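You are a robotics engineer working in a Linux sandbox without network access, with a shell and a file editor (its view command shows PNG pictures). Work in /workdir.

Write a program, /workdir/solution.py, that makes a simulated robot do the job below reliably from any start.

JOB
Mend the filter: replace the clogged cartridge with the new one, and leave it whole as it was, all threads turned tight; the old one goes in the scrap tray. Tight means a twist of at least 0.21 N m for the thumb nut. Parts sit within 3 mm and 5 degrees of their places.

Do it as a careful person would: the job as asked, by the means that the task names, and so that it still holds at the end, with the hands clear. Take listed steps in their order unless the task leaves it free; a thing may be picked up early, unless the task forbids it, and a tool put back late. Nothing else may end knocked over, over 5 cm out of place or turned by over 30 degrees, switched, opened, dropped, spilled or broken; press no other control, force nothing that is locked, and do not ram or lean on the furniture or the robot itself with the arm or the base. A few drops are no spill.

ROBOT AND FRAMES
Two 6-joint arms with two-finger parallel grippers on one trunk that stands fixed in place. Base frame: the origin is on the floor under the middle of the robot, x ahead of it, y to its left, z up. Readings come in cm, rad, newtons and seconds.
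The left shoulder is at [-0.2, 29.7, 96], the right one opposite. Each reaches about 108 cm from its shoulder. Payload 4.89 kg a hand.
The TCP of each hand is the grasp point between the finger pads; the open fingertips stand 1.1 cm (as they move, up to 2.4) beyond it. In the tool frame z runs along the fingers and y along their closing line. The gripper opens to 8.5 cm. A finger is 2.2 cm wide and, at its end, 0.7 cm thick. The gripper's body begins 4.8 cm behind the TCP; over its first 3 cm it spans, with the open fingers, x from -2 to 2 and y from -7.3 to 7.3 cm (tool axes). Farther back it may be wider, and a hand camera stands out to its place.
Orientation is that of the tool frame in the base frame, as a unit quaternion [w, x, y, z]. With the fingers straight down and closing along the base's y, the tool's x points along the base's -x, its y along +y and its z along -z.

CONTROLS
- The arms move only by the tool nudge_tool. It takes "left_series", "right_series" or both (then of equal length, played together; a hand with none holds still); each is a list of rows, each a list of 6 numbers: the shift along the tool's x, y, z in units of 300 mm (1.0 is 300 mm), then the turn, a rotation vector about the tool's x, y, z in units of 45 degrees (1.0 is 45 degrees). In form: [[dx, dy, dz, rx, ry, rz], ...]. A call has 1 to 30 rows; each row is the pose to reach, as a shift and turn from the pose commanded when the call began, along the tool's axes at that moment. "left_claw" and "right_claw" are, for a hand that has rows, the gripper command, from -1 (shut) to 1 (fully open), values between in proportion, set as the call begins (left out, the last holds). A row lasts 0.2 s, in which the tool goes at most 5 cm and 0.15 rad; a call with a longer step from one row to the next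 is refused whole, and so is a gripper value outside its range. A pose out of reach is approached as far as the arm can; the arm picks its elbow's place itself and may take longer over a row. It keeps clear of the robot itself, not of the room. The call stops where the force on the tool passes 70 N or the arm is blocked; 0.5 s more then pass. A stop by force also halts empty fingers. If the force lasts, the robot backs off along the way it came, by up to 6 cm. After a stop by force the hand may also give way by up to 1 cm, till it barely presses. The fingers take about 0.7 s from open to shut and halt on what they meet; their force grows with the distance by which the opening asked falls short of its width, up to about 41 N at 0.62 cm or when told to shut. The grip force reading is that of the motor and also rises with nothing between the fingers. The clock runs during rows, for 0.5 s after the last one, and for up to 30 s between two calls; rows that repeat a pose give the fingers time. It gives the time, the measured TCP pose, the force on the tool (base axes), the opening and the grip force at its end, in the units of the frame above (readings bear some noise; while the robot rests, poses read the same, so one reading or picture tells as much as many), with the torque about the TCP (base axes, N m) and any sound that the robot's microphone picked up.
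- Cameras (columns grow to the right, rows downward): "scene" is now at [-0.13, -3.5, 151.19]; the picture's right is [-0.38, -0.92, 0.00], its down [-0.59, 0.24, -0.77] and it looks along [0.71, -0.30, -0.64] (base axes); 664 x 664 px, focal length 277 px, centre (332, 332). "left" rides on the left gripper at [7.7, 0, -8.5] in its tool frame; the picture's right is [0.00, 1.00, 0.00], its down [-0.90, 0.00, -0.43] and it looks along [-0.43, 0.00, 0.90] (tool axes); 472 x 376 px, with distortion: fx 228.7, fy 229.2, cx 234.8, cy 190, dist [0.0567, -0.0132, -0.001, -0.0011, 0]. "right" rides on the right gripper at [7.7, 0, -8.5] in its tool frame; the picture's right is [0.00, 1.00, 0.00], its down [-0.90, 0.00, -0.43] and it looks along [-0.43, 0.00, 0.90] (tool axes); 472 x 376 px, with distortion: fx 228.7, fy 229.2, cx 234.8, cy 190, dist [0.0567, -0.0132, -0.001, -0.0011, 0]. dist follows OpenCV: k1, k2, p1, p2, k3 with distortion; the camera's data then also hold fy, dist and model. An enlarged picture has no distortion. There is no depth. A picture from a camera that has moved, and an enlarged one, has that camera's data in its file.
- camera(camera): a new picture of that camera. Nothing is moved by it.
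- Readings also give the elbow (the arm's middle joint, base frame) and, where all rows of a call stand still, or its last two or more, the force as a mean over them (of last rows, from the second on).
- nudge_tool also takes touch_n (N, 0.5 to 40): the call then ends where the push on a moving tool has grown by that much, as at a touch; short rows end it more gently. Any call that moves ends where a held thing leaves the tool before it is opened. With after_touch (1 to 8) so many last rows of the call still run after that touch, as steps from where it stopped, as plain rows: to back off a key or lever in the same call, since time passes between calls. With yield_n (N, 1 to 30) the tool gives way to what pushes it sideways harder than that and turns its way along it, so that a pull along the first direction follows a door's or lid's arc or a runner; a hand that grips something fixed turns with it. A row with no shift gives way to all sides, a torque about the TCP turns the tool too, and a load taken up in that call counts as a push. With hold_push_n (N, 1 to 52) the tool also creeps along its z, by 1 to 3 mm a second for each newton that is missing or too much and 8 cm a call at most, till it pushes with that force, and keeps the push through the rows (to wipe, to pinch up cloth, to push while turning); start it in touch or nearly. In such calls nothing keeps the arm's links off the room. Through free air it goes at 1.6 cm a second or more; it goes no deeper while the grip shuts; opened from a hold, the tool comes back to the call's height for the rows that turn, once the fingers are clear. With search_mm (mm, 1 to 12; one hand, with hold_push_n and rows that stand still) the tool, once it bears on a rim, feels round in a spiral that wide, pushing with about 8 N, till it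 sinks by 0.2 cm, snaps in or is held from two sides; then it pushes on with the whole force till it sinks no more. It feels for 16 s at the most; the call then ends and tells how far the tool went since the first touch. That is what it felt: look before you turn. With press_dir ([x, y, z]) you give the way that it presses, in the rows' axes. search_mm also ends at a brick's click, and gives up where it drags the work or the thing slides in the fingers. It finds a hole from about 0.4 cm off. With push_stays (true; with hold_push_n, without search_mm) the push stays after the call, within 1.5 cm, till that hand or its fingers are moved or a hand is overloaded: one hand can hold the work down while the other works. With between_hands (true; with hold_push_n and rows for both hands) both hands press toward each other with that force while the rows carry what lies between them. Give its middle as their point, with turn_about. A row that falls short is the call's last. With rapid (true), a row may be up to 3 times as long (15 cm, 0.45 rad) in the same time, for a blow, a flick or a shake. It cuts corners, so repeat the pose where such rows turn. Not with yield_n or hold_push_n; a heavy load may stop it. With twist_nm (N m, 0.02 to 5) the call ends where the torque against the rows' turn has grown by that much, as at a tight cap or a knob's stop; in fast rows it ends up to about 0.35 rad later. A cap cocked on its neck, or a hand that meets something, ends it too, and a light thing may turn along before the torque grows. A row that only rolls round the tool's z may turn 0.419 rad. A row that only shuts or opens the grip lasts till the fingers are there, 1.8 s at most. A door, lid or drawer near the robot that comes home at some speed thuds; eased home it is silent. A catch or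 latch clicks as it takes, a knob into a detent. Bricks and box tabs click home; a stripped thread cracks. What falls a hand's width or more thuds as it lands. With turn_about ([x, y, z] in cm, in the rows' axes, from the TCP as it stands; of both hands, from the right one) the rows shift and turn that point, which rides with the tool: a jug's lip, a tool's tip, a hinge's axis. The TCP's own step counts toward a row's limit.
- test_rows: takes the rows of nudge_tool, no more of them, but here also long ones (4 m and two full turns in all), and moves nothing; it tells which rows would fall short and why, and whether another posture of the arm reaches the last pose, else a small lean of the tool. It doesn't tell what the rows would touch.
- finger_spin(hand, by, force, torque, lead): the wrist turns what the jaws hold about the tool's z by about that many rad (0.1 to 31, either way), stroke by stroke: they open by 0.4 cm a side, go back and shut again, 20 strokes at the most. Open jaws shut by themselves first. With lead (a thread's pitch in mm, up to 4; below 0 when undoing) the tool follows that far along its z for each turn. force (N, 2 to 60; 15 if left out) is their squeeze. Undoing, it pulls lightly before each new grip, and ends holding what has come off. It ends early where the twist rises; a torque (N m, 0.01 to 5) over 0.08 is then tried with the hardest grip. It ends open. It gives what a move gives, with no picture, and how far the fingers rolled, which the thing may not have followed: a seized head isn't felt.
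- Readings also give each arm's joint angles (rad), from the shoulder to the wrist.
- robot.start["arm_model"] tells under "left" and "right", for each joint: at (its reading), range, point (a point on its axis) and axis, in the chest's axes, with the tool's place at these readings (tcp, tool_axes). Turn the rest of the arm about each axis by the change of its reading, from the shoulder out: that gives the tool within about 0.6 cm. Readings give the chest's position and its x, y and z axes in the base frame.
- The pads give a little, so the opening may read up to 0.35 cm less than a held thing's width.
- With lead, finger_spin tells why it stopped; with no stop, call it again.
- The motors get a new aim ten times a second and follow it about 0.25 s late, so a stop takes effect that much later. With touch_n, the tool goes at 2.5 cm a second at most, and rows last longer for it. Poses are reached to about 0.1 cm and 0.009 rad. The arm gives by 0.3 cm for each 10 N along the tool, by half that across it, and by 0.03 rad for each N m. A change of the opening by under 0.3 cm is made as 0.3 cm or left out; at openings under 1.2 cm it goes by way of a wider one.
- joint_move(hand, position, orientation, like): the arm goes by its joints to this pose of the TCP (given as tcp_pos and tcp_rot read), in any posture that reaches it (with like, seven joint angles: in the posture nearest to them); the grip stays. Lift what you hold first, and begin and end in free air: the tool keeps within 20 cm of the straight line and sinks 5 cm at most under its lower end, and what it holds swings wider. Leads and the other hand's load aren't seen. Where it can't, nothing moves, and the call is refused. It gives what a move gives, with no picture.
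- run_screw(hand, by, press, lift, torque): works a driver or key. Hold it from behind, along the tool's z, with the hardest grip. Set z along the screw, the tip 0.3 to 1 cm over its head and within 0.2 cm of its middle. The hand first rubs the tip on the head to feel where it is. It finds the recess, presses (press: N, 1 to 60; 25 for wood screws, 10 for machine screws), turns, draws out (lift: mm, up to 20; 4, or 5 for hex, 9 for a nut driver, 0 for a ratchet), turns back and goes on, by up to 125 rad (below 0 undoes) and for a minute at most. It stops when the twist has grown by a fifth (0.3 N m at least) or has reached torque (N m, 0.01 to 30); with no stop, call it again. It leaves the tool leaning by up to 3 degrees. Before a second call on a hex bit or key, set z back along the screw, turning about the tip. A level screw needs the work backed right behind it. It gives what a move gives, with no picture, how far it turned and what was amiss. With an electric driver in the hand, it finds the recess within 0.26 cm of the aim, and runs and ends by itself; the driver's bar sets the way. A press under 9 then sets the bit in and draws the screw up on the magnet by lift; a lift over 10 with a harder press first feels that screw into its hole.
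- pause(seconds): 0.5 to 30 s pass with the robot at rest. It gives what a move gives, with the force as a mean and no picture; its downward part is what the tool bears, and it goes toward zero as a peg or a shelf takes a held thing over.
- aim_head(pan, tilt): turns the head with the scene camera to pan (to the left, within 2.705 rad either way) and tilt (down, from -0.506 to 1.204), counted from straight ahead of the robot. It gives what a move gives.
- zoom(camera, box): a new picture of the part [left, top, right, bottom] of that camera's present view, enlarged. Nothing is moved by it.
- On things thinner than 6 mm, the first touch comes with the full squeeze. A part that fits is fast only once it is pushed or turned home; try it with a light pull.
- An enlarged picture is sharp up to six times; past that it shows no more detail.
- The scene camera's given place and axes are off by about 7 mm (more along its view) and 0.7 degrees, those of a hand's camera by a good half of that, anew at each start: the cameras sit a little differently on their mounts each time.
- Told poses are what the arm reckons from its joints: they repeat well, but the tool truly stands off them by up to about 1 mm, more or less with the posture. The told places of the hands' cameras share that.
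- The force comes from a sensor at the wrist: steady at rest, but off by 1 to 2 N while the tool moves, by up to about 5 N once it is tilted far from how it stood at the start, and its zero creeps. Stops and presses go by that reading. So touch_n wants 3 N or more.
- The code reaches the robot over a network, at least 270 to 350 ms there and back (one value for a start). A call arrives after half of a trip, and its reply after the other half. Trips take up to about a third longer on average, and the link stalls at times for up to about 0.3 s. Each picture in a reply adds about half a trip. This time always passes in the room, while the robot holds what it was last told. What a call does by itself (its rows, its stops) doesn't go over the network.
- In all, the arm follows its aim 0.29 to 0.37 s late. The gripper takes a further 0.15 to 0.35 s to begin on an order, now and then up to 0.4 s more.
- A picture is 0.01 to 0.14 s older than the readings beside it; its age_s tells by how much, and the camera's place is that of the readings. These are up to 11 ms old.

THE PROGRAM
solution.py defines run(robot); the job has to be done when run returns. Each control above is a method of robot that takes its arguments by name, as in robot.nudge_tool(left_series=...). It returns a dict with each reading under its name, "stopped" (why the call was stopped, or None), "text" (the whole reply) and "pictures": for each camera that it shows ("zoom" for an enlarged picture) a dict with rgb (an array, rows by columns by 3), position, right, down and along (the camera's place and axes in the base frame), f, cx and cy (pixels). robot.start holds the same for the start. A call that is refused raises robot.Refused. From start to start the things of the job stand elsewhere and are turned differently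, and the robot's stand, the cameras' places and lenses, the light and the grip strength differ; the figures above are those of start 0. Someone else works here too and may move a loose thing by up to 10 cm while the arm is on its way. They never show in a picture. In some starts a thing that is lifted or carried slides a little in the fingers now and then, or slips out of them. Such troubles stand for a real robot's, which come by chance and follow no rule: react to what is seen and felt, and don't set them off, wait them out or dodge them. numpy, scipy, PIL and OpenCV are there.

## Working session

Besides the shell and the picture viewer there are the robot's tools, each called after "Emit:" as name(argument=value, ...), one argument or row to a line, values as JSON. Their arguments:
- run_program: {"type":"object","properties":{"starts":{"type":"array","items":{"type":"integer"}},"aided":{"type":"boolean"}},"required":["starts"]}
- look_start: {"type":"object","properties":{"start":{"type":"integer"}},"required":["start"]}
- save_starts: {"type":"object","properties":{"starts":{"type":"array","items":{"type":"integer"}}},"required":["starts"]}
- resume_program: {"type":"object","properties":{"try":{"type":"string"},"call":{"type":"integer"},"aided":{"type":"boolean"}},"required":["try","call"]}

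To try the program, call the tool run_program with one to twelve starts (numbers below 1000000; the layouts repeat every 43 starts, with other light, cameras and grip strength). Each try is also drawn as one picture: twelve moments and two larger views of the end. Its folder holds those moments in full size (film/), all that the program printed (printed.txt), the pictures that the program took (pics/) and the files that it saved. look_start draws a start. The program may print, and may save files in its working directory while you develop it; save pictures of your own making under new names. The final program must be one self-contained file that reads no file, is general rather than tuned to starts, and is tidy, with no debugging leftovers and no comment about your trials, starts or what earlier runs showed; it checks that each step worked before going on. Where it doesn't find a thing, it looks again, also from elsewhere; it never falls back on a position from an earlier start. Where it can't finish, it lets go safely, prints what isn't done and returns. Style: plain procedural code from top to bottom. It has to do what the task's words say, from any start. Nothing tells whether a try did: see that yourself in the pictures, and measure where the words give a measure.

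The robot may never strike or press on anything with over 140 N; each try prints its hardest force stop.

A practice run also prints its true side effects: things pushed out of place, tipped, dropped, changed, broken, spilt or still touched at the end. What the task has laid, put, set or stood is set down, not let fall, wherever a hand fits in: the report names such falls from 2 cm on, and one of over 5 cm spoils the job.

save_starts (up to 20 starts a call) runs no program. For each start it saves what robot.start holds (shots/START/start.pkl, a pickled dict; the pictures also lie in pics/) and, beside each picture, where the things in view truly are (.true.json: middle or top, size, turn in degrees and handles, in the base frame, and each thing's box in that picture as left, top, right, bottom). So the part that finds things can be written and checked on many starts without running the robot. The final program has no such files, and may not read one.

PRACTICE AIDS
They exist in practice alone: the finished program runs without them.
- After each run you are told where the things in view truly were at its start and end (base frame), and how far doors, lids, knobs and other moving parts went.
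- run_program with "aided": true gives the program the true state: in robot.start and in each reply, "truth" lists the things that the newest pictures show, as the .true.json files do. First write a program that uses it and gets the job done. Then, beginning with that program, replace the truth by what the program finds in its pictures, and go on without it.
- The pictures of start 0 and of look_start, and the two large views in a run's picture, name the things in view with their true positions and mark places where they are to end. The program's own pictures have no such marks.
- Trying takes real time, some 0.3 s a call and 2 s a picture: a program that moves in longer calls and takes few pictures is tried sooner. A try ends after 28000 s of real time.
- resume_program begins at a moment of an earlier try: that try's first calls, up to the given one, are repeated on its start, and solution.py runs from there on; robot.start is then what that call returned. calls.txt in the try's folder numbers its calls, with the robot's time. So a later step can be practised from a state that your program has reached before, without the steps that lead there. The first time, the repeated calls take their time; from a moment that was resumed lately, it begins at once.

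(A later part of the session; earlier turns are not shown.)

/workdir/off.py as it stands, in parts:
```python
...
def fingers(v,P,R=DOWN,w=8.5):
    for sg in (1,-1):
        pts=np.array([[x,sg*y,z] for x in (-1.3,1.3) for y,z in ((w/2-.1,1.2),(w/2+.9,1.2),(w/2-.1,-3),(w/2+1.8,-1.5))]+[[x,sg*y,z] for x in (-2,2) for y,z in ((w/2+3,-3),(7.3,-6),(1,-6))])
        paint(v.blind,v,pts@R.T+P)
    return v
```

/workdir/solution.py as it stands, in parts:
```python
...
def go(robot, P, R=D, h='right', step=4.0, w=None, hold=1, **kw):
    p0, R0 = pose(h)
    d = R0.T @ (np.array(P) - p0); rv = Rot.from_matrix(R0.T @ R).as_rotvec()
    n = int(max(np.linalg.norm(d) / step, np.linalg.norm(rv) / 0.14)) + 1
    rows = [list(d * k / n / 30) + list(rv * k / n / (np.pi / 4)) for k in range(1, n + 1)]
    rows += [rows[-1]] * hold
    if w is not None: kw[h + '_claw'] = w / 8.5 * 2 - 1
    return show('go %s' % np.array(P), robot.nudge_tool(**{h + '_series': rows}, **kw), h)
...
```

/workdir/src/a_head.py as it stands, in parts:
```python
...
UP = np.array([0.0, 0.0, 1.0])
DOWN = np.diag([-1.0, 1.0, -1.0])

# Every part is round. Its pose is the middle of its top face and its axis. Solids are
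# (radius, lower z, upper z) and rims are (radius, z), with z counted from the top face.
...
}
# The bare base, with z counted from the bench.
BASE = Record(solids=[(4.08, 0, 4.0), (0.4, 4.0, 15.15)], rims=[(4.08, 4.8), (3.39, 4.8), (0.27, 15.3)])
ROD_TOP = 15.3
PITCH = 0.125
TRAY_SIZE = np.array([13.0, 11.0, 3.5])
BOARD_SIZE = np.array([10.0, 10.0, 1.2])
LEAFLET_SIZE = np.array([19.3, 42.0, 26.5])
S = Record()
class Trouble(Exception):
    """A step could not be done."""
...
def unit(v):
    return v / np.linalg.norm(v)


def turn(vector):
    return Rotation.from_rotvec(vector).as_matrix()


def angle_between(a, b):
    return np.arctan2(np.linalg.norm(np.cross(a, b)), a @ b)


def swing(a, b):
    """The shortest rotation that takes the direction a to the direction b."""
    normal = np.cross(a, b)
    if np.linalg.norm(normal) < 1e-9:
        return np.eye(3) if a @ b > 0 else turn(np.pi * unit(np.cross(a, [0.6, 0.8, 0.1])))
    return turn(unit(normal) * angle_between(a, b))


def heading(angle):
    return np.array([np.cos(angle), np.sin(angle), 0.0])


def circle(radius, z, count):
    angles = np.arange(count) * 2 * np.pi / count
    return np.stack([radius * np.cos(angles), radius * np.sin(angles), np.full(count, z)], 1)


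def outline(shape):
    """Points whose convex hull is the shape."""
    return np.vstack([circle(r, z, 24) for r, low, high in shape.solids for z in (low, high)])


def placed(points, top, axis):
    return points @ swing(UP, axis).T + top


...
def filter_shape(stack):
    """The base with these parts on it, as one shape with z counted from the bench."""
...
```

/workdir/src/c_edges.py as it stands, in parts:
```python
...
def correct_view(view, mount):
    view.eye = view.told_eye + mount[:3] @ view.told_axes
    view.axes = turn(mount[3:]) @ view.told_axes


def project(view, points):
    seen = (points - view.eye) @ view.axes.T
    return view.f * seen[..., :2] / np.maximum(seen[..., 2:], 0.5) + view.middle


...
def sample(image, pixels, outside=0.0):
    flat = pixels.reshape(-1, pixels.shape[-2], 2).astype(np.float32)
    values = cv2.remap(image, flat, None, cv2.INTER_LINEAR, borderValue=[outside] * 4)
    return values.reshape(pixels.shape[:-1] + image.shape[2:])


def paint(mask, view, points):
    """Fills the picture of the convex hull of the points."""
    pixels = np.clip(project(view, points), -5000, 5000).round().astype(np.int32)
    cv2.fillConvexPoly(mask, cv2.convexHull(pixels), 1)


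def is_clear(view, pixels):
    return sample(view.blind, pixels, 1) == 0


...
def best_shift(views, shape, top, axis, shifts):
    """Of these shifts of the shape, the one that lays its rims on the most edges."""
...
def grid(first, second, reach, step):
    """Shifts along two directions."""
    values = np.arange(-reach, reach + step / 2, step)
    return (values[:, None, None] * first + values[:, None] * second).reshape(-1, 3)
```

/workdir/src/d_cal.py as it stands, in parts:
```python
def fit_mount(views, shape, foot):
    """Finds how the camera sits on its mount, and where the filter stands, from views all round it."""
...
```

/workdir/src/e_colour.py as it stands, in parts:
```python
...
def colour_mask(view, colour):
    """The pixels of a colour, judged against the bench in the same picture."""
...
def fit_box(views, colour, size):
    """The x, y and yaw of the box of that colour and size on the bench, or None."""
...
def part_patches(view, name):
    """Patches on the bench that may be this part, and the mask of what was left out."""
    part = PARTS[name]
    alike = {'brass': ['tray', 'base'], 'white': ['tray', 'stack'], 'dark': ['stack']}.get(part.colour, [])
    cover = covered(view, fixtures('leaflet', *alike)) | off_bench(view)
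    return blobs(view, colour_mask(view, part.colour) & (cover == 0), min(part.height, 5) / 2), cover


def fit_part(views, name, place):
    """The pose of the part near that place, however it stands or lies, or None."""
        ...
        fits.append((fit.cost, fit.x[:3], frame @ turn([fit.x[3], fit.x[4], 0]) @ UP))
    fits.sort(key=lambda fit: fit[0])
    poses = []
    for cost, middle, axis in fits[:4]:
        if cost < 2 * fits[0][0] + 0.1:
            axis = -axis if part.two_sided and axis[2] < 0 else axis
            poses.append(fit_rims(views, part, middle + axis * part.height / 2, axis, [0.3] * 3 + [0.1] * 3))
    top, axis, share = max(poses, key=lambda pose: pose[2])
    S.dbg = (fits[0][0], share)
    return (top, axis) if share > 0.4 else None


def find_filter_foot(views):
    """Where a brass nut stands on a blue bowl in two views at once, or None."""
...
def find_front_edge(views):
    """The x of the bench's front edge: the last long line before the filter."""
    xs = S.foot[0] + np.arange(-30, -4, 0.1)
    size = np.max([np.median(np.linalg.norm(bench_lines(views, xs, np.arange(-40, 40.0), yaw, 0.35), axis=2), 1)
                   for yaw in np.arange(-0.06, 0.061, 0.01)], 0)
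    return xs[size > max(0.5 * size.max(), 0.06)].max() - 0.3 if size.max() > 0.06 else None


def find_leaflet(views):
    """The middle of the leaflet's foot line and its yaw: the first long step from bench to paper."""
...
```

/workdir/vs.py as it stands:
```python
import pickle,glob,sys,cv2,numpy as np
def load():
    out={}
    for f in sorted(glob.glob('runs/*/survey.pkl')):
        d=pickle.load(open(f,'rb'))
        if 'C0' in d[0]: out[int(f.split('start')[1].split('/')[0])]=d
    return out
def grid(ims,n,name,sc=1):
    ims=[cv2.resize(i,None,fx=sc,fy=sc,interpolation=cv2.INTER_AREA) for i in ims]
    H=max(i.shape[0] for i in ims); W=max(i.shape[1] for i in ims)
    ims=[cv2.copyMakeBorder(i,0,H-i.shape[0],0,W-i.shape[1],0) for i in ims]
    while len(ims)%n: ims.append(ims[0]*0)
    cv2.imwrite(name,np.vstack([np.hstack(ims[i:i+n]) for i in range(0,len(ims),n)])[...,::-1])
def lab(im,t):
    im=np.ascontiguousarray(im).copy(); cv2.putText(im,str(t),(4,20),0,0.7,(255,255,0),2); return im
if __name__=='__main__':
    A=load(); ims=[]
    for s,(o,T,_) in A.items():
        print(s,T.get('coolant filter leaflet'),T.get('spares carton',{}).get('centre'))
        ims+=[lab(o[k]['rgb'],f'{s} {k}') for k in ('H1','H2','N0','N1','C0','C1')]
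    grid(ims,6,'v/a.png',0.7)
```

View /workdir/v/a.png

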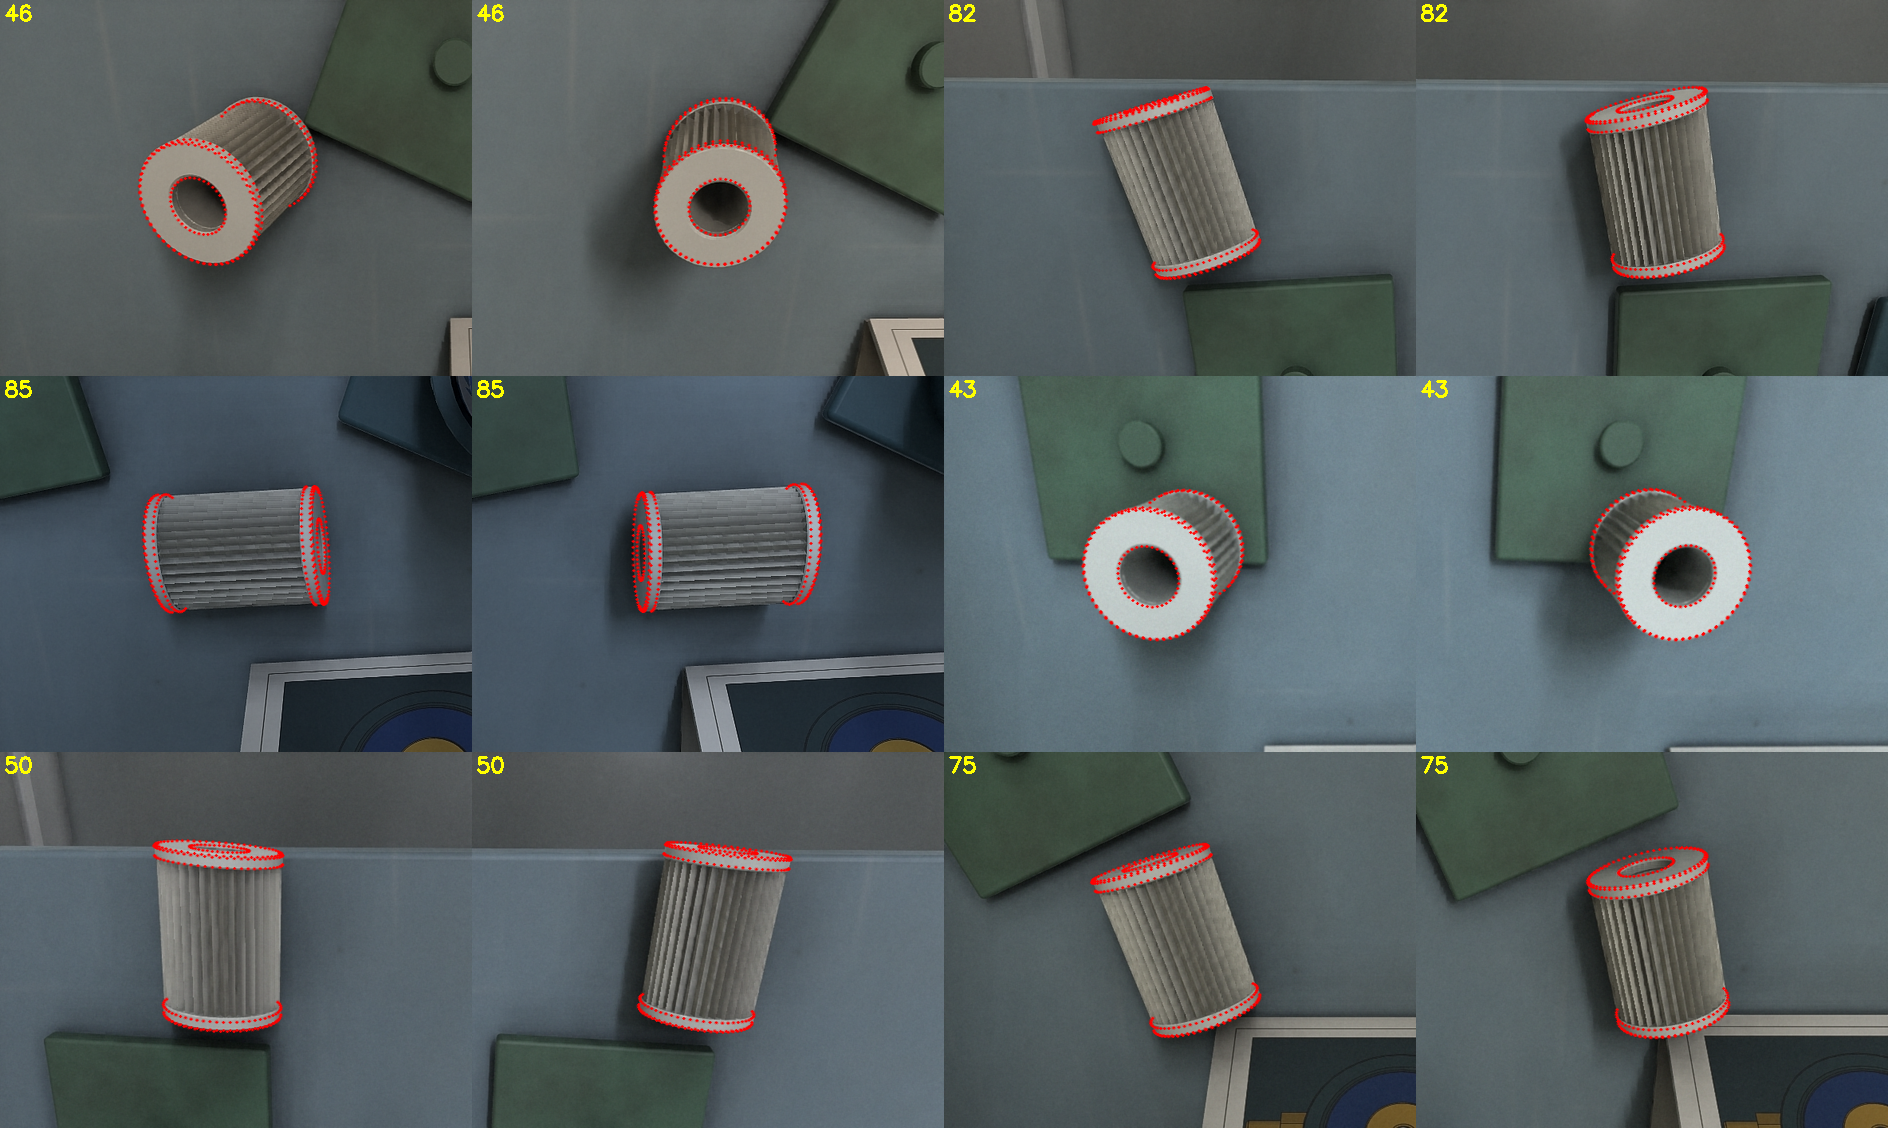

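```bash
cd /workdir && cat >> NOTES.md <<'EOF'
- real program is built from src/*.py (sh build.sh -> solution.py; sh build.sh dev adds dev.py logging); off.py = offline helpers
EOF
python - <<'EOF'
f='src/a_head.py'; s=open(f).read()
a=s.index('# Every part is round'); b=s.index('# The bare base')
s=s[:a]+'''# Every part is round. Its pose is the middle of its top face and its axis. Solids are (radius, lower z,
# upper z) and rims are (radius, z), with z counted from the top face. seat is the height of that face over
# the bench when the part is in the filter. A hold is (depth under the top face, width there): the first
# is for a hand that comes along the axis, the others are for a slanted hand.
CARTRIDGE = dict(height=6.6, seat=10.6, two_sided=True, holds=[(0.95, 4.8), (1.5, 4.8)],
                 solids=[(2.25, -6.6, 0), (2.4, -0.48, -0.06), (2.4, -6.54, -6.12)],
                 rims=[(2.35, 0), (2.4, -0.06), (2.4, -0.48), (1.11, 0),
                       (2.35, -6.6), (2.4, -6.54), (2.4, -6.12), (1.11, -6.6)])
PARTS = {
    'thumb nut': Record(colour='brass', height=1.8, seat=15.9, two_sided=False, holds=[(0.6, 3.2), (0.1, 3.2), (1.6, 3.2)],
                        solids=[(1.53, -1.2, 0), (1.6, -1.2, -0.07), (0.85, -1.8, -1.2)],
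                        rims=[(1.54, 0), (1.6, -0.07), (0.52, 0), (1.6, -1.2), (0.85, -1.8)]),
    'bowl': Record(colour='blue', height=10.1, seat=14.1, two_sided=False, holds=[(0.4, 3.2), (3.4, 6.4), (8.0, 6.4)],
                   solids=[(1.53, -1.5, 0), (1.6, -1.5, -0.07), (3.13, -2.0, -1.45), (3.2, -10.1, -1.52)],
                   rims=[(1.53, 0), (1.6, -0.07), (0.53, 0), (3.14, -1.45), (3.2, -1.52), (3.2, -1.85), (3.2, -10.1)]),
    'seal ring': Record(colour='red', height=1.4, seat=12.0, two_sided=True, holds=[(0.35, 3.8), (-0.15, 3.8)],
                        solids=[(1.83, -1.4, 0), (1.9, -1.33, -0.07)],
                        rims=[(1.83, 0), (1.9, -0.07), (0.53, 0), (1.9, -1.33), (1.83, -1.4), (0.53, -1.4)]),
    'old cartridge': Record(colour='dark', **CARTRIDGE),
    'new cartridge': Record(colour='white', **CARTRIDGE),
}
'''+s[b:]
s=s.replace("PITCH = 0.125\n","LEAD = 0.125\nTHREAD_LENGTH = 0.7\nPLATE_SIZE = np.array([13.0, 10.0, 1.1])\n")
s=s.replace('''def circle(radius''','''def flat_distance(a, b):
    return np.linalg.norm((a - b)[..., :2], axis=-1)


def circle(radius''')
open(f,'w').write(s)
f='src/e_colour.py'; s=open(f).read()
s=s.replace("{'brass': ['tray', 'base'], 'white'","{'brass': ['tray'], 'white'")
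s=s.replace("    S.dbg = (fits[0][0], share)\n","")
s+='''def find_base_yaw(views):
    """The direction of the line through the base's two brass fittings."""
    ring = S.foot + circle(5.5, 2.5, 120)
    brass = sum(sample(colour_mask(view, 'brass').astype(np.float32), project(view, ring)) for view in views)
    return np.angle(np.sum(brass * np.exp(2j * np.arange(120) * np.pi / 60))) / 2


'''
open(f,'w').write(s)
EOF
cat > src/f_room.py <<'EOF'
# ---------------------------------------------------------------- reach and room

def arm_points(position, axes):
    """The middle of the wrist, the first wrist joint, and the direction from that joint to the middle."""
    wrist = position - 24.2 * axes[:, 2]
    out = wrist - S.shoulder
    side = heading(np.arctan2(out[1], out[0]) - np.arcsin(min(1, 13.4 / np.hypot(out[0], out[1]))) + np.pi / 2)
    link = unit(np.cross(axes[:, 2], side))
    return wrist, wrist - 10 * link - 13.4 * side, link


def spare_reach(position, axes):
    return 81.7 - np.linalg.norm(arm_points(position, axes)[1] - S.shoulder)


def wrist_roll(position, axes):
    link = arm_points(position, axes)[2]
    return np.arctan2(np.cross(axes[:, 0], link) @ axes[:, 2], -link @ axes[:, 0])


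def within_reach(position, axes):
    """The position, drawn toward the shoulder as far as the arm needs."""
    inward = unit((S.shoulder - position) * [1, 1, 0])
    return next((position + k * inward for k in range(40) if spare_reach(position + k * inward, axes) > 1), position)


def fingertip(opening):
    return np.interp(opening, [3.5, 4.8, 6.4, 8.5], [2.35, 2.14, 1.8, 1.1])


def finger_pieces(opening):
    """The corners of the two pads and of the links behind them, in the tool frame."""
    tip, half = fingertip(opening), opening / 2
    pad = [(1.1, half, tip), (1.1, half + 0.7, tip), (1.1, half + 0.7, tip - 1.9), (1.1, half, tip - 3.8)]
    link = [(0.8, half + 0.7, tip - 1.5), (0.8, half + 1.5, tip - 2.2), (1.4, half + 2.4, tip - 4.5), (1.4, half + 0.3, tip - 4),
            (2, min(half + 3.6, 7.3), -5.5), (2, 1.0, -5.5)]
    return [np.array([[i * x, side * y, z] for x, y, z in piece for i in (-1, 1)]) for side in (-1, 1) for piece in (pad, link)]


BODY_BALLS = np.array([[0, y, -7, 2.1] for y in (-5, -2.5, 0, 2.5, 5)] + [[0, 0, z, 4.2] for z in (-11, -14, -17, -20)]
                      + [[0, 0, -24.2, 5.2], [9.1, 0, -8.8, 2.2], [6, 0, -10, 2.0], [-4.6, 0, -9.7, 3.0]])


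def hand_balls(position, axes, opening):
    """Balls (x, y, z, radius) that cover the hand, the wrist and the end of the forearm."""
    corners = np.vstack(finger_pieces(opening))
    balls = np.vstack([np.column_stack([corners, np.zeros(len(corners))]), BODY_BALLS])
    balls[:, :3] = balls[:, :3] @ axes.T + position
    wrist, joint, link = arm_points(position, axes)
    inward = unit(S.shoulder - joint)
    return np.vstack([balls, [[*point, 5.5] for point in (wrist - 10 * link, joint, joint + 10 * inward)]])


def outside_by(*gaps):
    """The signed distance to a body from the distances beyond each pair of its faces."""
    return np.linalg.norm(np.maximum(gaps, 0), axis=0) + np.minimum(np.max(gaps, 0), 0)


def box_gaps(points, size, x, y, yaw):
    local = (points - [x, y, S.bench]) @ turn(yaw * UP)
    return np.abs(local[:, 0]) - size[0] / 2, np.abs(local[:, 1]) - size[1] / 2, local[:, 2] - size[2]


def round_distances(points, solids, top, axis):
    along = (points - top) @ axis
    across = np.linalg.norm(points - top - along[:, None] * axis, axis=1)
    return [outside_by(across - r, np.maximum(low - along, along - high)) for r, low, high in solids]


def distances(points, skip):
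    """How far points are from the flat things that parts rest on, and from all else but the part skipped."""
    x, _, z = points.T
    flats = [outside_by(S.front - x, z - S.bench), outside_by(*box_gaps(points, PLATE_SIZE, *S.foot[:2], S.base_yaw))]
    depth, across, height = ((points - [*S.leaflet[:2], S.bench]) @ turn(S.leaflet[2] * UP)).T
    lean = np.arctan2(LEAFLET_SIZE[0] / 2, LEAFLET_SIZE[2])
    others = [outside_by(height * np.sin(lean) - depth * np.cos(lean), np.abs(across) - LEAFLET_SIZE[1] / 2,
                         height - LEAFLET_SIZE[2]) - 0.3,
              S.front + 40 - x, outside_by(S.front + 31 - x, S.bench + 33 - z),
              outside_by(*box_gaps(points, (13.6, 2.2, 3.5), *S.foot[:2], S.base_yaw))]
    stack = [name for name in S.stack if name != skip]
    others += round_distances(points, [(4.1, 0, 4.8)] + filter_shape(stack).solids[1:], S.foot, UP)
    if S.board is not None:
        flats.append(outside_by(*box_gaps(points, BOARD_SIZE, *S.board)))
        flats += round_distances(points, [(0.9, 0, 2.0)], np.append(S.board[:2], S.bench), UP)
    if S.tray is not None:
        long, short, high = box_gaps(points, TRAY_SIZE, *S.tray)
        others.append(outside_by(np.abs(outside_by(long, short) + 0.2) - 0.3, high))
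    for name, pose in S.poses.items():
        if name != skip:
            others += round_distances(points, PARTS[name].solids, *pose)
    return np.min(flats, 0), np.min(others, 0)


def room(poses, opening, skip=None, load=None):
    """The least gap between the hand, in any of these poses, and the things round it."""
    balls = [hand_balls(position, axes, opening) for position, axes in poses]
    if load is not None:
        balls += [np.column_stack([load @ axes.T + position, np.zeros(len(load))]) for position, axes in poses]
    balls = np.vstack(balls)
    flats, others = distances(balls[:, :3], skip)
    return min(np.min((flats - balls[:, 3]) * np.where(balls[:, 3] > 0, 1, 3)), np.min(others - balls[:, 3]))


def poses_between(start, end, step):
    """The straight way from one pose to another, rolling in the direction that the wrist's range allows."""
    (first, first_axes), (last, last_axes) = start, end
    tip = swing(first_axes[:, 2], last_axes[:, 2])
    rest = (tip @ first_axes).T @ last_axes
    roll = np.arctan2(rest[1, 0], rest[0, 0])
    roll += 2 * np.pi * round((wrist_roll(*end) - wrist_roll(*start) - roll) / (2 * np.pi))
    tip = Rotation.from_matrix(tip).as_rotvec()
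    count = int(max(np.linalg.norm(last - first) / step, np.hypot(np.linalg.norm(tip), roll) / 0.13)) + 1
    return [(first + t * (last - first), turn(t * tip) @ first_axes @ turn(t * roll * UP))
            for t in np.arange(1, count + 1) / count]


# ---------------------------------------------------------------- planning grips

def nominal_grip(name, hold, slant):
    """How a part lies in the tool frame when the ends of the pads have it at that hold."""
    depth, width = hold
    axis = np.array([np.sin(slant), 0, -np.cos(slant)])
    return Record(name=name, top=1.5 * UP + depth * axis, axis=axis, width=width)


def hand_pose(grip, top, axis, spin=0.0):
    """The hand's pose that puts the gripped part there. With no spin the jaws close level, along y if they can."""
    level = np.cross(axis, UP) if abs(axis[2]) < 0.9 else np.cross(axis, heading(0))
    frames = [np.column_stack([np.cross(unit(y), z), unit(y), z])
              for y, z in ((level, axis), (np.cross(grip.axis, np.cross([0, 1, 0], grip.axis)), grip.axis))]
    axes = turn(spin * axis) @ frames[0] @ frames[1].T
    return top - axes @ grip.top, axes


def best_hand(grip, top, axis):
    """The best way for the hand to hold the part there: its spin, its opening and a cost, or None."""
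    best = None
    for spin in np.arange(-np.pi, np.pi, np.pi / 12):
        position, axes = hand_pose(grip, top, axis, spin)
        poses = [(position, axes), (position - 4 * axes[:, 2], axes)]
        roll, reach = abs(wrist_roll(position, axes)), min(spare_reach(position + k * UP, axes) for k in (-0.5, 4))
        sideways = abs(axes[:, 2] @ unit(np.cross(UP, position - S.shoulder)))
        if axes[2, 2] > -0.35 or roll > 2.9 or reach < 0.6 or sideways > 0.8:
            continue
        ease = 0.2 * roll + 0.5 * angle_between(axes[:, 2], -UP) + 0.2 * max(0, 3 - reach)
        if best is not None and ease > best.cost:
            continue
        shut = room(poses[:1], grip.width, grip.name)
        for play in (2.2, 1.1) if shut > 0.25 else ():
            opening = min(grip.width + play, 8.5)
            gap = min(shut, room(poses, opening, grip.name))
            cost = ease + 0.5 * (2.2 - play) + 1.5 * max(0, 1.6 - gap)
            if gap > 0.25 and (best is None or cost < best.cost):
                best = Record(grip=grip, spin=spin, opening=opening, cost=cost)
    return best


def resting_pose(name, spot, upright):
    """The part standing on that spot, or lying there with its top toward the arm."""
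    part = PARTS[name]
    axis = UP if upright else unit((S.shoulder - spot) * [1, 1, 0])
    return spot + axis * part.height / 2 + UP * (part.height / 2 if upright else part.solids[1][0] if part.height < 8 else 3.2), axis


def free_spots(name):
    """A few spots on the bench with room for the part, the best first."""
    xs, ys = np.meshgrid(np.arange(S.front + 4.5, S.front + 24), S.leaflet[1] + np.arange(-48, 49.0))
    spots = np.column_stack([xs.ravel(), ys.ravel(), np.full(xs.size, S.bench)])
    gaps = [outside_by(*box_gaps(spots, size, *pose)[:2]) for size, pose in
            ((PLATE_SIZE, (*S.foot[:2], S.base_yaw)), (TRAY_SIZE, S.tray), (BOARD_SIZE, S.board)) if pose is not None]
    gap = np.min(gaps + [distances(spots + 2 * UP, name)[1] - 1.5], 0)
    reach = flat_distance(spots, S.shoulder)
    score = np.minimum(gap, 7.5) + 0.7 * np.minimum(spots[:, 0] - S.front, 10) - 0.08 * flat_distance(spots, S.foot)
    score[(gap < 4.5) | (reach > 84)] = -np.inf
    chosen = []
    while len(chosen) < 3 and np.isfinite(score.max()):
        chosen.append(spots[np.argmax(score)])
        score[flat_distance(spots, chosen[-1]) < 9] = -np.inf
    return chosen


def best_landing(grip, spots, upright):
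    """The best of the spots to set the gripped part on, with the hand's way to do it, or None."""
    landings = []
    for rank, spot in enumerate(spots):
        top, axis = resting_pose(grip.name, spot, upright)
        hand = best_hand(grip, top, axis)
        if hand is not None:
            landings.append(Record(top=top, axis=axis, hand=hand, cost=hand.cost + 0.4 * rank))
    return min(landings, key=lambda landing: landing.cost, default=None)


def plan_transfer(name, spots, upright):
    """The grip and the end of the part to take it by, so that it can be set down on one of the spots."""
    part, (top, axis) = PARTS[name], S.poses[name]
    ends = [(top, axis)] + [(top - part.height * axis, -axis)] * (part.two_sided and axis[2] < 0.7)
    slants = np.radians([20, 30, 40, 50, 60] if upright else [60, 75, 90, 105, 120, 135, 150])
    grips = [nominal_grip(name, part.holds[0], 0)]
    grips += [nominal_grip(name, hold, side * slant) for slant in slants for side in (1, -1) for hold in part.holds[1:]]
    best = None
    for grip in grips:
        for end in ends:
            hand = best_hand(grip, *end)
            if hand is None or best is not None and hand.cost > best.cost:
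                continue
            landing = best_landing(grip, spots, upright)
            if landing is not None and (best is None or hand.cost + landing.cost < best.cost):
                best = Record(hand=hand, end=end, cost=hand.cost + landing.cost)
        if best is not None and grip is grips[0] and axis[2] > 0.9:
            break
    return best


EOF
cat > src/g_move.py <<'EOF'
# ---------------------------------------------------------------- moving and looking

def tool_pose(hand='right'):
    w, x, y, z = S.reply[hand + '_tcp_rot']
    return np.array(S.reply[hand + '_tcp_pos'], float), Rotation.from_quat([x, y, z, w]).as_matrix()


def opening_now():
    return S.reply['right_grip_width']


def force_now():
    return np.array(S.reply.get('right_mean force', S.reply['right_force']), float)


def send(rows, hand='right', opening=None, **limits):
    """Plays rows of shifts (cm) and turns (rad). Returns why they stopped, or None."""
    scaled = (np.array(rows, float) / ([30] * 3 + [np.pi / 4] * 3)).tolist()
    if opening is not None:
        limits[hand + '_claw'] = float(np.clip(opening / 8.5 * 2 - 1, -1, 1))
    try:
        S.reply = S.robot.nudge_tool(**{hand + '_series': scaled}, **limits)
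    except S.robot.Refused as refusal:
        raise Trouble(f'a move was refused ({refusal})')
    if S.held is not None and (opening_now() < S.held.width - 0.9 or 'held thing left' in (S.reply['stopped'] or '')):
        lose_hold()
    return S.reply['stopped']


def lose_hold():
    name, S.held = S.held.name, None
    raise Trouble(f'the {name} slipped out of the fingers')


def move(position, axes, step=4.0, hand='right', opening=None, touch=None):
    """Goes straight to the pose. With touch it may end there, and tells whether it did."""
    start = tool_pose(hand)
    if touch:
        step = max(step, np.linalg.norm(position - start[0]) / 19.5)
    poses = poses_between(start, (position, axes), step)
    for first in range(0, len(poses), 20):
        origin, frame = poses[first - 1] if first else start
        rows = [[*(p - origin) @ frame, *Rotation.from_matrix(frame.T @ r).as_rotvec()] for p, r in poses[first:first + 20]]
        rows += rows[-1:] * 2 * (first + 20 >= len(poses))
        stopped = send(rows, hand, opening, **({'touch_n': touch} if touch else {}))
        if stopped and not touch:
            raise Trouble(f'the arm was stopped ({stopped})')
        if stopped:
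            return True
    return False


def shift(offset, step=2.0, touch=None):
    position, axes = tool_pose()
    return move(position + offset, axes, step, touch=touch)


def set_opening(opening):
    send([[0] * 6] * 3, opening=opening)


def roll_hand(angle, sink=0.0, **limits):
    """Rolls the hand about its own axis and lets it sink along it."""
    count = int(abs(angle) / 0.4) + 1
    rows = [[0, 0, sink * k / count, 0, 0, angle * k / count] for k in range(1, count + 1)]
    return send(rows + rows[-1:] * 2, **limits)


def travel(position, axes, opening=None):
    """Goes to the pose by a way that keeps the hand and its load clear of everything known."""
    start, end = tool_pose(), (position, axes)
    width = max(opening or 0, opening_now())
    load = None if S.held is None else placed(outline(PARTS[S.held.name])[::2], S.held.top, S.held.axis)
    need = min(1.8, room([start, end], width, load=load) - 0.2)
    ways = [[end]]
    for lift, back in sorted(((a, b) for a in range(0, 33, 4) for b in (0, 6, 12, 20)), key=sum):
        height = max(start[0][2], position[2]) + lift
        ways.append([(within_reach(np.array([p[0] - back, p[1], height]), r), r) for p, r in (start, end)] + [end])
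    for way in ways:
        poses = [pose for a, b in zip([start] + way, way) for pose in poses_between(a, b, 2.0)]
        if min(spare_reach(*pose) for pose in poses) > 0.2 and room(poses, width, load=load) >= need:
            break
    else:
        raise Trouble('there is no clear way for the hand')
    for pose in way:
        if pose is end or np.linalg.norm(pose[0] - tool_pose()[0]) > 0.5 or not np.allclose(pose[1], tool_pose()[1], atol=0.03):
            move(*pose, 4.0 if S.held is None else 3.0, opening=opening)


def look(point=None, size=None, at_load=False):
    """A picture from the right hand, enlarged to about that many cm round the point."""
    position, axes = tool_pose()
    whole = np.array(S.camera.size, float)
    centre, half = whole / 2, whole / 2
    if point is not None:
        seen = S.camera.axes @ ((point - position) @ axes - S.camera.eye)
        half = np.clip(size * S.camera.f / max(seen[2], 1), 32, half[1]) * whole / whole[1]
        centre = np.clip(S.camera.f * seen[:2] / max(seen[2], 1) + S.camera.middle, half, whole - half)
    box = [int(round(value)) for value in (*(centre - half), *(centre + half))]
    view = make_view(S.robot.zoom(camera='right', box=box)['pictures']['zoom'])
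    for piece in finger_pieces(opening_now()):
        paint(view.blind, view, piece @ axes.T + position)
    if S.held is not None and not at_load:
        paint(view.blind, view, placed(outline(PARTS[S.held.name]) * 1.05, S.held.top, S.held.axis) @ axes.T + position)
    return view


def look_from(position, point=None, size=None, axes=DOWN):
    travel(within_reach(np.array(position, float), axes), axes, 8.5 if S.held is None else None)
    return look(point, size)


EOF
cat > src/h_find.py <<'EOF'
# ---------------------------------------------------------------- knowing where things are

def overview(x, ys, height=44):
    """Whole pictures of the bench from high above."""
    position = tool_pose()[0]
    ys = sorted(ys, reverse=bool(position[1] > np.mean(ys)))
    views = []
    for y in ys:
        spot = within_reach(np.array([x, y, S.bench + height]), DOWN)
        if S.leaflet is None:
            move(spot, DOWN, opening=8.5)
            views.append(look())
        else:
            views.append(look_from(spot))
    return views


def calibrate():
    """Looks at the filter from all round and feels its top, for the camera's mount and the bench's height."""
    shape = filter_shape(S.stack)
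    first = look_from(S.foot + [-6, 0, 30], S.foot + 14 * UP, 6.5)
    guess = S.foot + best_shift([first], shape, S.foot, UP, grid(*np.eye(3)[:2], 3, 0.08))
    views = [first] + [look_from(guess + [-2, side, 25], guess + 14 * UP, 5) for side in (8, -8)]
    views += [look_from(guess + 20.5 * UP, guess + 15 * UP, 3.5, DOWN @ turn(roll * UP)) for roll in (1.75, 0, -1.75)]
    fit = fit_mount(views, shape, guess)
    if fit is None:
        raise Trouble('the pictures of the filter disagree')
    move(fit[1] + 20.5 * UP, DOWN, opening=0)
    set_opening(0)
    if not shift(-4.5 * UP, 0.2, touch=3.5):
        raise Trouble('the top of the nut was not felt')
    bench = tool_pose()[0][2] - fingertip(0) - PARTS['thumb nut'].seat
    shift(3 * UP)
    fit = fit_mount(views, shape, np.append(fit[1][:2], bench))
    if fit is None:
        raise Trouble('the felt top of the nut is not where it was seen')
    S.mount, S.foot = fit
    S.bench = bench


def survey():
    """Finds the filter, the bench's edge, the leaflet, the tray and the board."""
    for x, ys in ((70, (-58, -34, -10)), (62, (-65, -45, -22, 0)), (78, (-50, -28, -6))):
        S.leaflet = None
        views = overview(x, ys)
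        S.foot = find_filter_foot(views)
        if S.foot is not None:
            S.front, leaflet = find_front_edge(views), find_leaflet(views)
            if S.front is not None and leaflet is not None:
                S.leaflet = leaflet
                break
    else:
        raise Trouble('the filter and its bench were not found')
    calibrate()
    for view in views:
        correct_view(view, S.mount)
    S.front, S.leaflet, S.base_yaw = find_front_edge(views), find_leaflet(views), find_base_yaw(views)
    S.tray, S.board = fit_box(views, 'brass', TRAY_SIZE), fit_box(views, 'green', BOARD_SIZE)
    S.first_views = views


def fit_filter(view, reach):
    """Corrects the filter's place from a picture. Tells whether it was found within that reach."""
    shape, slack = filter_shape(S.stack), [0.4, 0.4, 0.02, 0.002, 0.002, 0.002]
    guess = S.foot + best_shift([view], shape, S.foot, UP, grid(*np.eye(3)[:2], reach, max(0.06, reach / 85)))
    foot, _, share = fit_rims([view], shape, guess, UP, slack)
    if share > 0.45:
        S.foot = np.append(foot[:2], S.bench)
    return share > 0.45


def refind_filter():
    """Looks for the filter from above when it is not where it stood."""
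    shift(within_reach(np.append(tool_pose()[0][:2], S.bench + 34), DOWN) - tool_pose()[0])
    for offset in ([-2, 0, 34], [2, 9, 34], [2, -9, 34]):
        view = look_from(S.foot + offset, S.foot + 8 * UP, 17)
        if fit_filter(view, 12):
            S.base_yaw = find_base_yaw([view])
            return
    raise Trouble('the filter was not found')


def colour_share(view, name, top, axis):
    """How much of the part's top face, or of its side when it lies, has the part's colour."""
    part = PARTS[name]
    radius = 0.8 * part.solids[0][0]
    pixels = project(view, placed(circle(radius, 0 if axis[2] > 0.7 else -part.holds[0][0], 24), top, axis))
    return sample(colour_mask(view, part.colour).astype(np.float32), pixels)[is_clear(view, pixels)].sum() / 24


def seat_error(view, name):
    """How far over its seat the part sits on the rod, or None if it isn't there."""
    part = PARTS[name]
    fits = [fit_rims([view], part, S.foot + (part.seat + rise) * UP, UP, [0.06, 0.06, 0.3, 0.02, 0.02, 0.02])
            for rise in (0, 0.35, THREAD_LENGTH)]
    top, axis, share = max(fits, key=lambda fit: fit[2])
    there = share > 0.4 and flat_distance(top, S.foot) < 0.3 and colour_share(view, name, top, axis) > 0.4
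    return top[2] - S.bench - part.seat if there else None


def look_at_filter(name):
    seat = PARTS[name].seat
    return look_from(S.foot + max(seat + 6, 20.5) * UP, S.foot + (seat - 2) * UP, 5.5)


def look_closely(name, place):
    """The part's pose from two close pictures of the place, or None."""
    size = PARTS[name].height * 0.6 + 4.5
    for ahead, height in ((1, 24), (-6, 28)):
        x = min(place[0] + ahead, S.leaflet[0] - 2)
        views = [look_from([x, place[1] + side, S.bench + height], place, size) for side in (-7, 7)]
        pose = fit_part(views, name, place)
        if pose is not None:
            return pose
    return None


def search(name, views):
    """Looks closely at the patches in these pictures that may be the part."""
    patches = [blob for view in views for blob in part_patches(view, name)[0] if 4 < blob.area < 150]
    tried = []
    for blob in sorted(patches, key=lambda blob: -blob.area):
        if len(tried) < 4 and all(flat_distance(blob.place, place) > 4 for place in tried):
            tried.append(blob.place)
            pose = look_closely(name, blob.place)
            if pose is not None:
                return pose
    return None


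def locate(name):
    """Makes sure that the part's pose is known, on the rod or elsewhere."""
    if name in S.stack:
        S.poses[name] = S.foot + (PARTS[name].seat + S.nut_rise * (name == 'thumb nut')) * UP, UP
    if name in S.poses:
        return
    view = look_at_filter(name)
    error = seat_error(view, name)
    if error is not None and (error < 0.25 or name == 'thumb nut'):
        S.stack.append(name)
        S.nut_rise = error if name == 'thumb nut' else S.nut_rise
        return locate(name)
    for ahead, height in ((8, 40), (16, 34), (0, 44)):
        pose = search(name, overview(S.front + ahead, S.foot[1] + np.array([-34, -11, 11, 32]), height))
        if pose is not None:
            S.poses[name] = pose
            return
    raise Trouble(f'the {name} was not found')


def find_tray():
    """Measures the tray afresh from above it, and looks over the bench if it isn't there."""
    for _ in range(2):
        if S.tray is not None:
            spot = np.append(S.tray[:2], S.bench)
            tray = fit_box([look_from(spot + [-4, -6, 28])], 'brass', TRAY_SIZE)
            if tray is not None:
                S.tray = tray
                return
        S.tray = None
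        S.tray = fit_box(overview(S.front, S.foot[1] + np.array([-15, 15, 35])), 'brass', TRAY_SIZE)
    raise Trouble('the scrap tray was not found')


def check_hold():
    """Measures how the held part lies in the fingers."""
    grip, (position, axes) = S.held, tool_pose()
    part, top, axis = PARTS[grip.name], position + axes @ grip.top, axes @ grip.axis
    view = look(top - axis * part.height * 0.3, 2.4 + 0.3 * part.height, at_load=True)
    pads = position + axes @ (1.5 * UP)
    fits = []
    for slant in np.radians([0, 8, -8, 16, -16, 26, -26, 38, -38]):
        tip = turn(slant * axes[:, 1])
        guess = pads + tip @ (top - pads)
        guess += best_shift([view], part, guess, tip @ axis, grid(axes[:, 0], axes[:, 2], 1.4, 0.07))
        fits.append(fit_rims([view], part, guess, tip @ axis, [0.4, 0.05, 0.4, 0.01, 0.1, 0.01], frame=axes))
        if fits[-1][2] > 0.55:
            break
    seen_top, seen_axis, share = max(fits, key=lambda fit: fit[2])
    if share < 0.35:
        raise Trouble(f'the {grip.name} cannot be made out in the fingers')
    grip.top, grip.axis = (seen_top - position) @ axes, seen_axis @ axes


EOF
cat > src/i_task.py <<'EOF'
# ---------------------------------------------------------------- taking and setting down

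def approach(position, axes):
    """The last centimetres to a pose, in stages so that each takes out the error of the one before."""
    for back in (0.8, 0.0):
        if move(position - back * axes[:, 2], axes, 0.45, touch=6):
            shift(-3 * axes[:, 2])
            raise Trouble('the fingers met something on the way in')
    if np.linalg.norm(tool_pose()[0] - position) > 0.08:
        move(position, axes)


def close_on(name, width):
    set_opening(0)
    if abs(opening_now() - width + 0.1) > 0.45:
        set_opening(width + 2)
        raise Trouble(f'the fingers did not close on the {name}')


def take(name, hand, end):
    """Checks that the part is still there, grips it and lifts it clear."""
    part, (top, axis), on_rod = PARTS[name], end, name in S.stack
    position, axes = hand_pose(hand.grip, top, axis, hand.spin)
    back = max(4.5, (S.bench + ROD_TOP + 3 - position[2]) / -axes[2, 2] if on_rod and name != 'thumb nut' else 0)
    travel(within_reach(position - back * axes[:, 2], axes), axes, 8.5)
    view = look(top - axis * part.height * 0.25, 4.5 + 0.1 * part.height)
    del S.poses[name]
    if on_rod:
        before = S.foot
        if not fit_filter(view, 0.8):
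            refind_filter()
            raise Trouble('the filter has moved')
        top = top + S.foot - before
    else:
        guess = top + best_shift([view], part, top, axis, grid(*np.eye(3)[:2], 1.0, 0.06))
        top, axis, share = fit_rims([view], part, guess, axis, [0.3, 0.3, 0.04, 0.015, 0.015, 0.015])
        if share < 0.4 or colour_share(view, name, top, axis) < 0.4:
            raise Trouble(f'the {name} is no longer where it was')
    set_opening(hand.opening)
    approach(*hand_pose(hand.grip, top, axis, hand.spin))
    close_on(name, hand.grip.width)
    position, axes = tool_pose()
    S.held = Record(name=name, top=(top - position) @ axes * [1, 0, 1], axis=axis @ axes, width=hand.grip.width)
    if on_rod:
        lift_off_rod()
    elif shift(4 * UP, 0.5, touch=10):
        raise Trouble(f'the {name} is caught on something')


def lift_off_rod():
    name = S.held.name
    S.stack.remove(name)
    position, axes = tool_pose()
    bottom = (position + axes @ S.held.top)[2] - PARTS[name].height
    if shift((S.bench + ROD_TOP + 2 - bottom) * UP, 0.5, touch=12):
        move(position, axes, 0.5, touch=6)
        let_go()
        S.stack.append(name)
        raise Trouble(f'the {name} does not come off')


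def let_go():
    width, S.held = S.held.width, None
    set_opening(width + 1.1)


def set_down(spots, upright=True):
    """Lowers the held part onto one of the spots until it rests there, and lets go."""
    name = S.held.name
    check_hold()
    landing = best_landing(S.held, spots, upright)
    if landing is None:
        raise Trouble(f'there is no place for the {name}')
    position, axes = hand_pose(S.held, landing.top, landing.axis, landing.hand.spin)
    travel(position + 4 * UP, axes)
    check_hold()
    position, axes = hand_pose(S.held, landing.top, landing.axis, landing.hand.spin)
    if move(position + 0.7 * UP, axes, 0.4, touch=4) or not move(position - 0.8 * UP, axes, 0.12, touch=3.5):
        shift(3 * UP)
        raise Trouble(f'the {name} did not meet the bench where it should')
    position, axes = tool_pose()
    top = np.append((position + axes @ S.held.top)[:2], landing.top[2])
    let_go()
    S.poses[name] = top, landing.axis
    set_opening(landing.hand.opening)
    shift(-4 * axes[:, 2])


def transfer(name, spots):
    """Stands the part on one of the spots. Where no grip allows that, lays it where one will. Tells whether it stands."""
    if S.held is None:
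        locate(name)
        plan = plan_transfer(name, spots, True) or plan_transfer(name, free_spots(name), False)
        if plan is None:
            del S.poses[name]
            raise Trouble(f'the hand cannot get at the {name}')
        take(name, plan.hand, plan.end)
    if best_landing(S.held, spots, True) is not None:
        set_down(spots)
        return True
    set_down(free_spots(name), best_landing(S.held, free_spots(name), True) is not None)
    return False


def straight_hand(name):
    """The way to take the part along its axis, where it stands upright enough for that."""
    top, axis = S.poses[name]
    return best_hand(nominal_grip(name, PARTS[name].holds[0], 0), top, axis) if axis[2] > 0.9 else None


def stand_ready(name):
    """Sees to it that the part stands on the bench where a hand from above can take it."""
    for _ in range(4):
        if S.held is None:
            locate(name)
            if name not in S.stack and straight_hand(name) is not None:
                return
        transfer(name, free_spots(name))
    raise Trouble(f'the {name} could not be stood up')


# ---------------------------------------------------------------- the steps of the job

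def find_new_cartridge():
    pose = search('new cartridge', S.first_views) if S.first_views else None
    S.first_views = []
    if pose is not None:
        S.poses['new cartridge'] = pose
    stand_ready('new cartridge')


def reach_for_nut(roll):
    """Brings the open fingers round the nut on the rod, with the wrist at that roll."""
    if not fit_filter(look_at_filter('thumb nut'), 1.5):
        refind_filter()
        raise Trouble('the filter has moved')
    position = S.foot + (PARTS['thumb nut'].seat + S.nut_rise + 0.9) * UP
    roll_hand(roll - S.reply['right_joint angles'][6], opening=5.0)
    approach(position, swing(tool_pose()[1][:, 2], -UP) @ tool_pose()[1])


def unscrew():
    """Undoes the nut stroke by stroke until a light pull lifts it, and keeps it in the fingers."""
    name, stroke = 'thumb nut', 5.6
    reach_for_nut(stroke / 2)
    for _ in range(16):
        close_on(name, 3.2)
        rise = min(LEAD * stroke / (2 * np.pi), THREAD_LENGTH + 0.1 - S.nut_rise)
        if roll_hand(-stroke, -rise):
            raise Trouble('the hand was stopped while undoing the nut')
        S.nut_rise += rise
        if S.nut_rise > THREAD_LENGTH - 0.2:
            before = force_now()[2]
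            roll_hand(0, -0.3)
            if force_now()[2] > before - 2.5:
                S.held = nominal_grip(name, PARTS[name].holds[0], 0)
                S.poses.pop(name, None)
                return lift_off_rod()
            roll_hand(0, 0.3)
        set_opening(4.0)
        roll_hand(stroke)
    raise Trouble('the nut does not come off')


def remove_nut():
    if S.held is None:
        locate('thumb nut')
        if 'thumb nut' in S.stack:
            del S.poses['thumb nut']
            unscrew()
    stand_ready('thumb nut')


def in_tray(name):
    top, axis = S.poses[name]
    middle = top - axis * PARTS[name].height / 2
    return max(box_gaps(middle[None], TRAY_SIZE, *S.tray)[:2]) < -2 and middle[2] < S.bench + 4.3


def scrap_old_cartridge():
    name = 'old cartridge'
    for _ in range(4):
        find_tray()
        if S.held is None:
            if name in S.poses and name not in S.stack:
                pose = look_closely(name, S.poses[name][0] - 3 * S.poses.pop(name)[1])
                S.poses.update({name: pose} if pose else {})
            locate(name)
            if in_tray(name):
                return
        floor = np.append(S.tray[:2], S.bench + 0.4)
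        transfer(name, [floor, floor + 1.5 * unit((S.shoulder - floor) * [1, 1, 0])])
    raise Trouble('the old cartridge did not get into the tray')


def lower_onto_rod():
    """Brings the held part over the rod, lowers it to its seat by feel and lets go."""
    name = S.held.name
    part = PARTS[name]
    seat = part.seat + THREAD_LENGTH * (name == 'thumb nut')

    def over(height, offset=0.0):
        return hand_pose(S.held, S.foot + offset + height * UP, UP)

    entry = ROD_TOP + part.height
    side = np.array([0, 8 * np.sign(tool_pose()[0][1] - S.foot[1] + 1e-6), 0])
    position, axes = over(entry + 2.2, side)
    travel(within_reach(position, axes), axes)
    if not fit_filter(look(S.foot + 9 * UP, 8), 1.5):
        refind_filter()
        raise Trouble('the filter has moved')
    check_hold()
    if S.held.axis[2] > -np.cos(0.25) or not 0 < S.held.top[2] < 1.8 or abs(S.held.top[0]) > 0.9:
        set_down(free_spots(name))
        raise Trouble(f'the {name} slid in the fingers and is taken afresh')
    move(*over(entry + 2.0), 2.0)
    check_hold()
    stages = [entry + 1.0, entry + 0.3] + [ROD_TOP + 2.7, ROD_TOP + 2.1] * (name == 'bowl') + [seat + 0.8] * (name != 'thumb nut')
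    touched = any(move(*over(height), 0.3, touch=5) for height in stages)
    for touch in (4, 7, 10):
        if touched:
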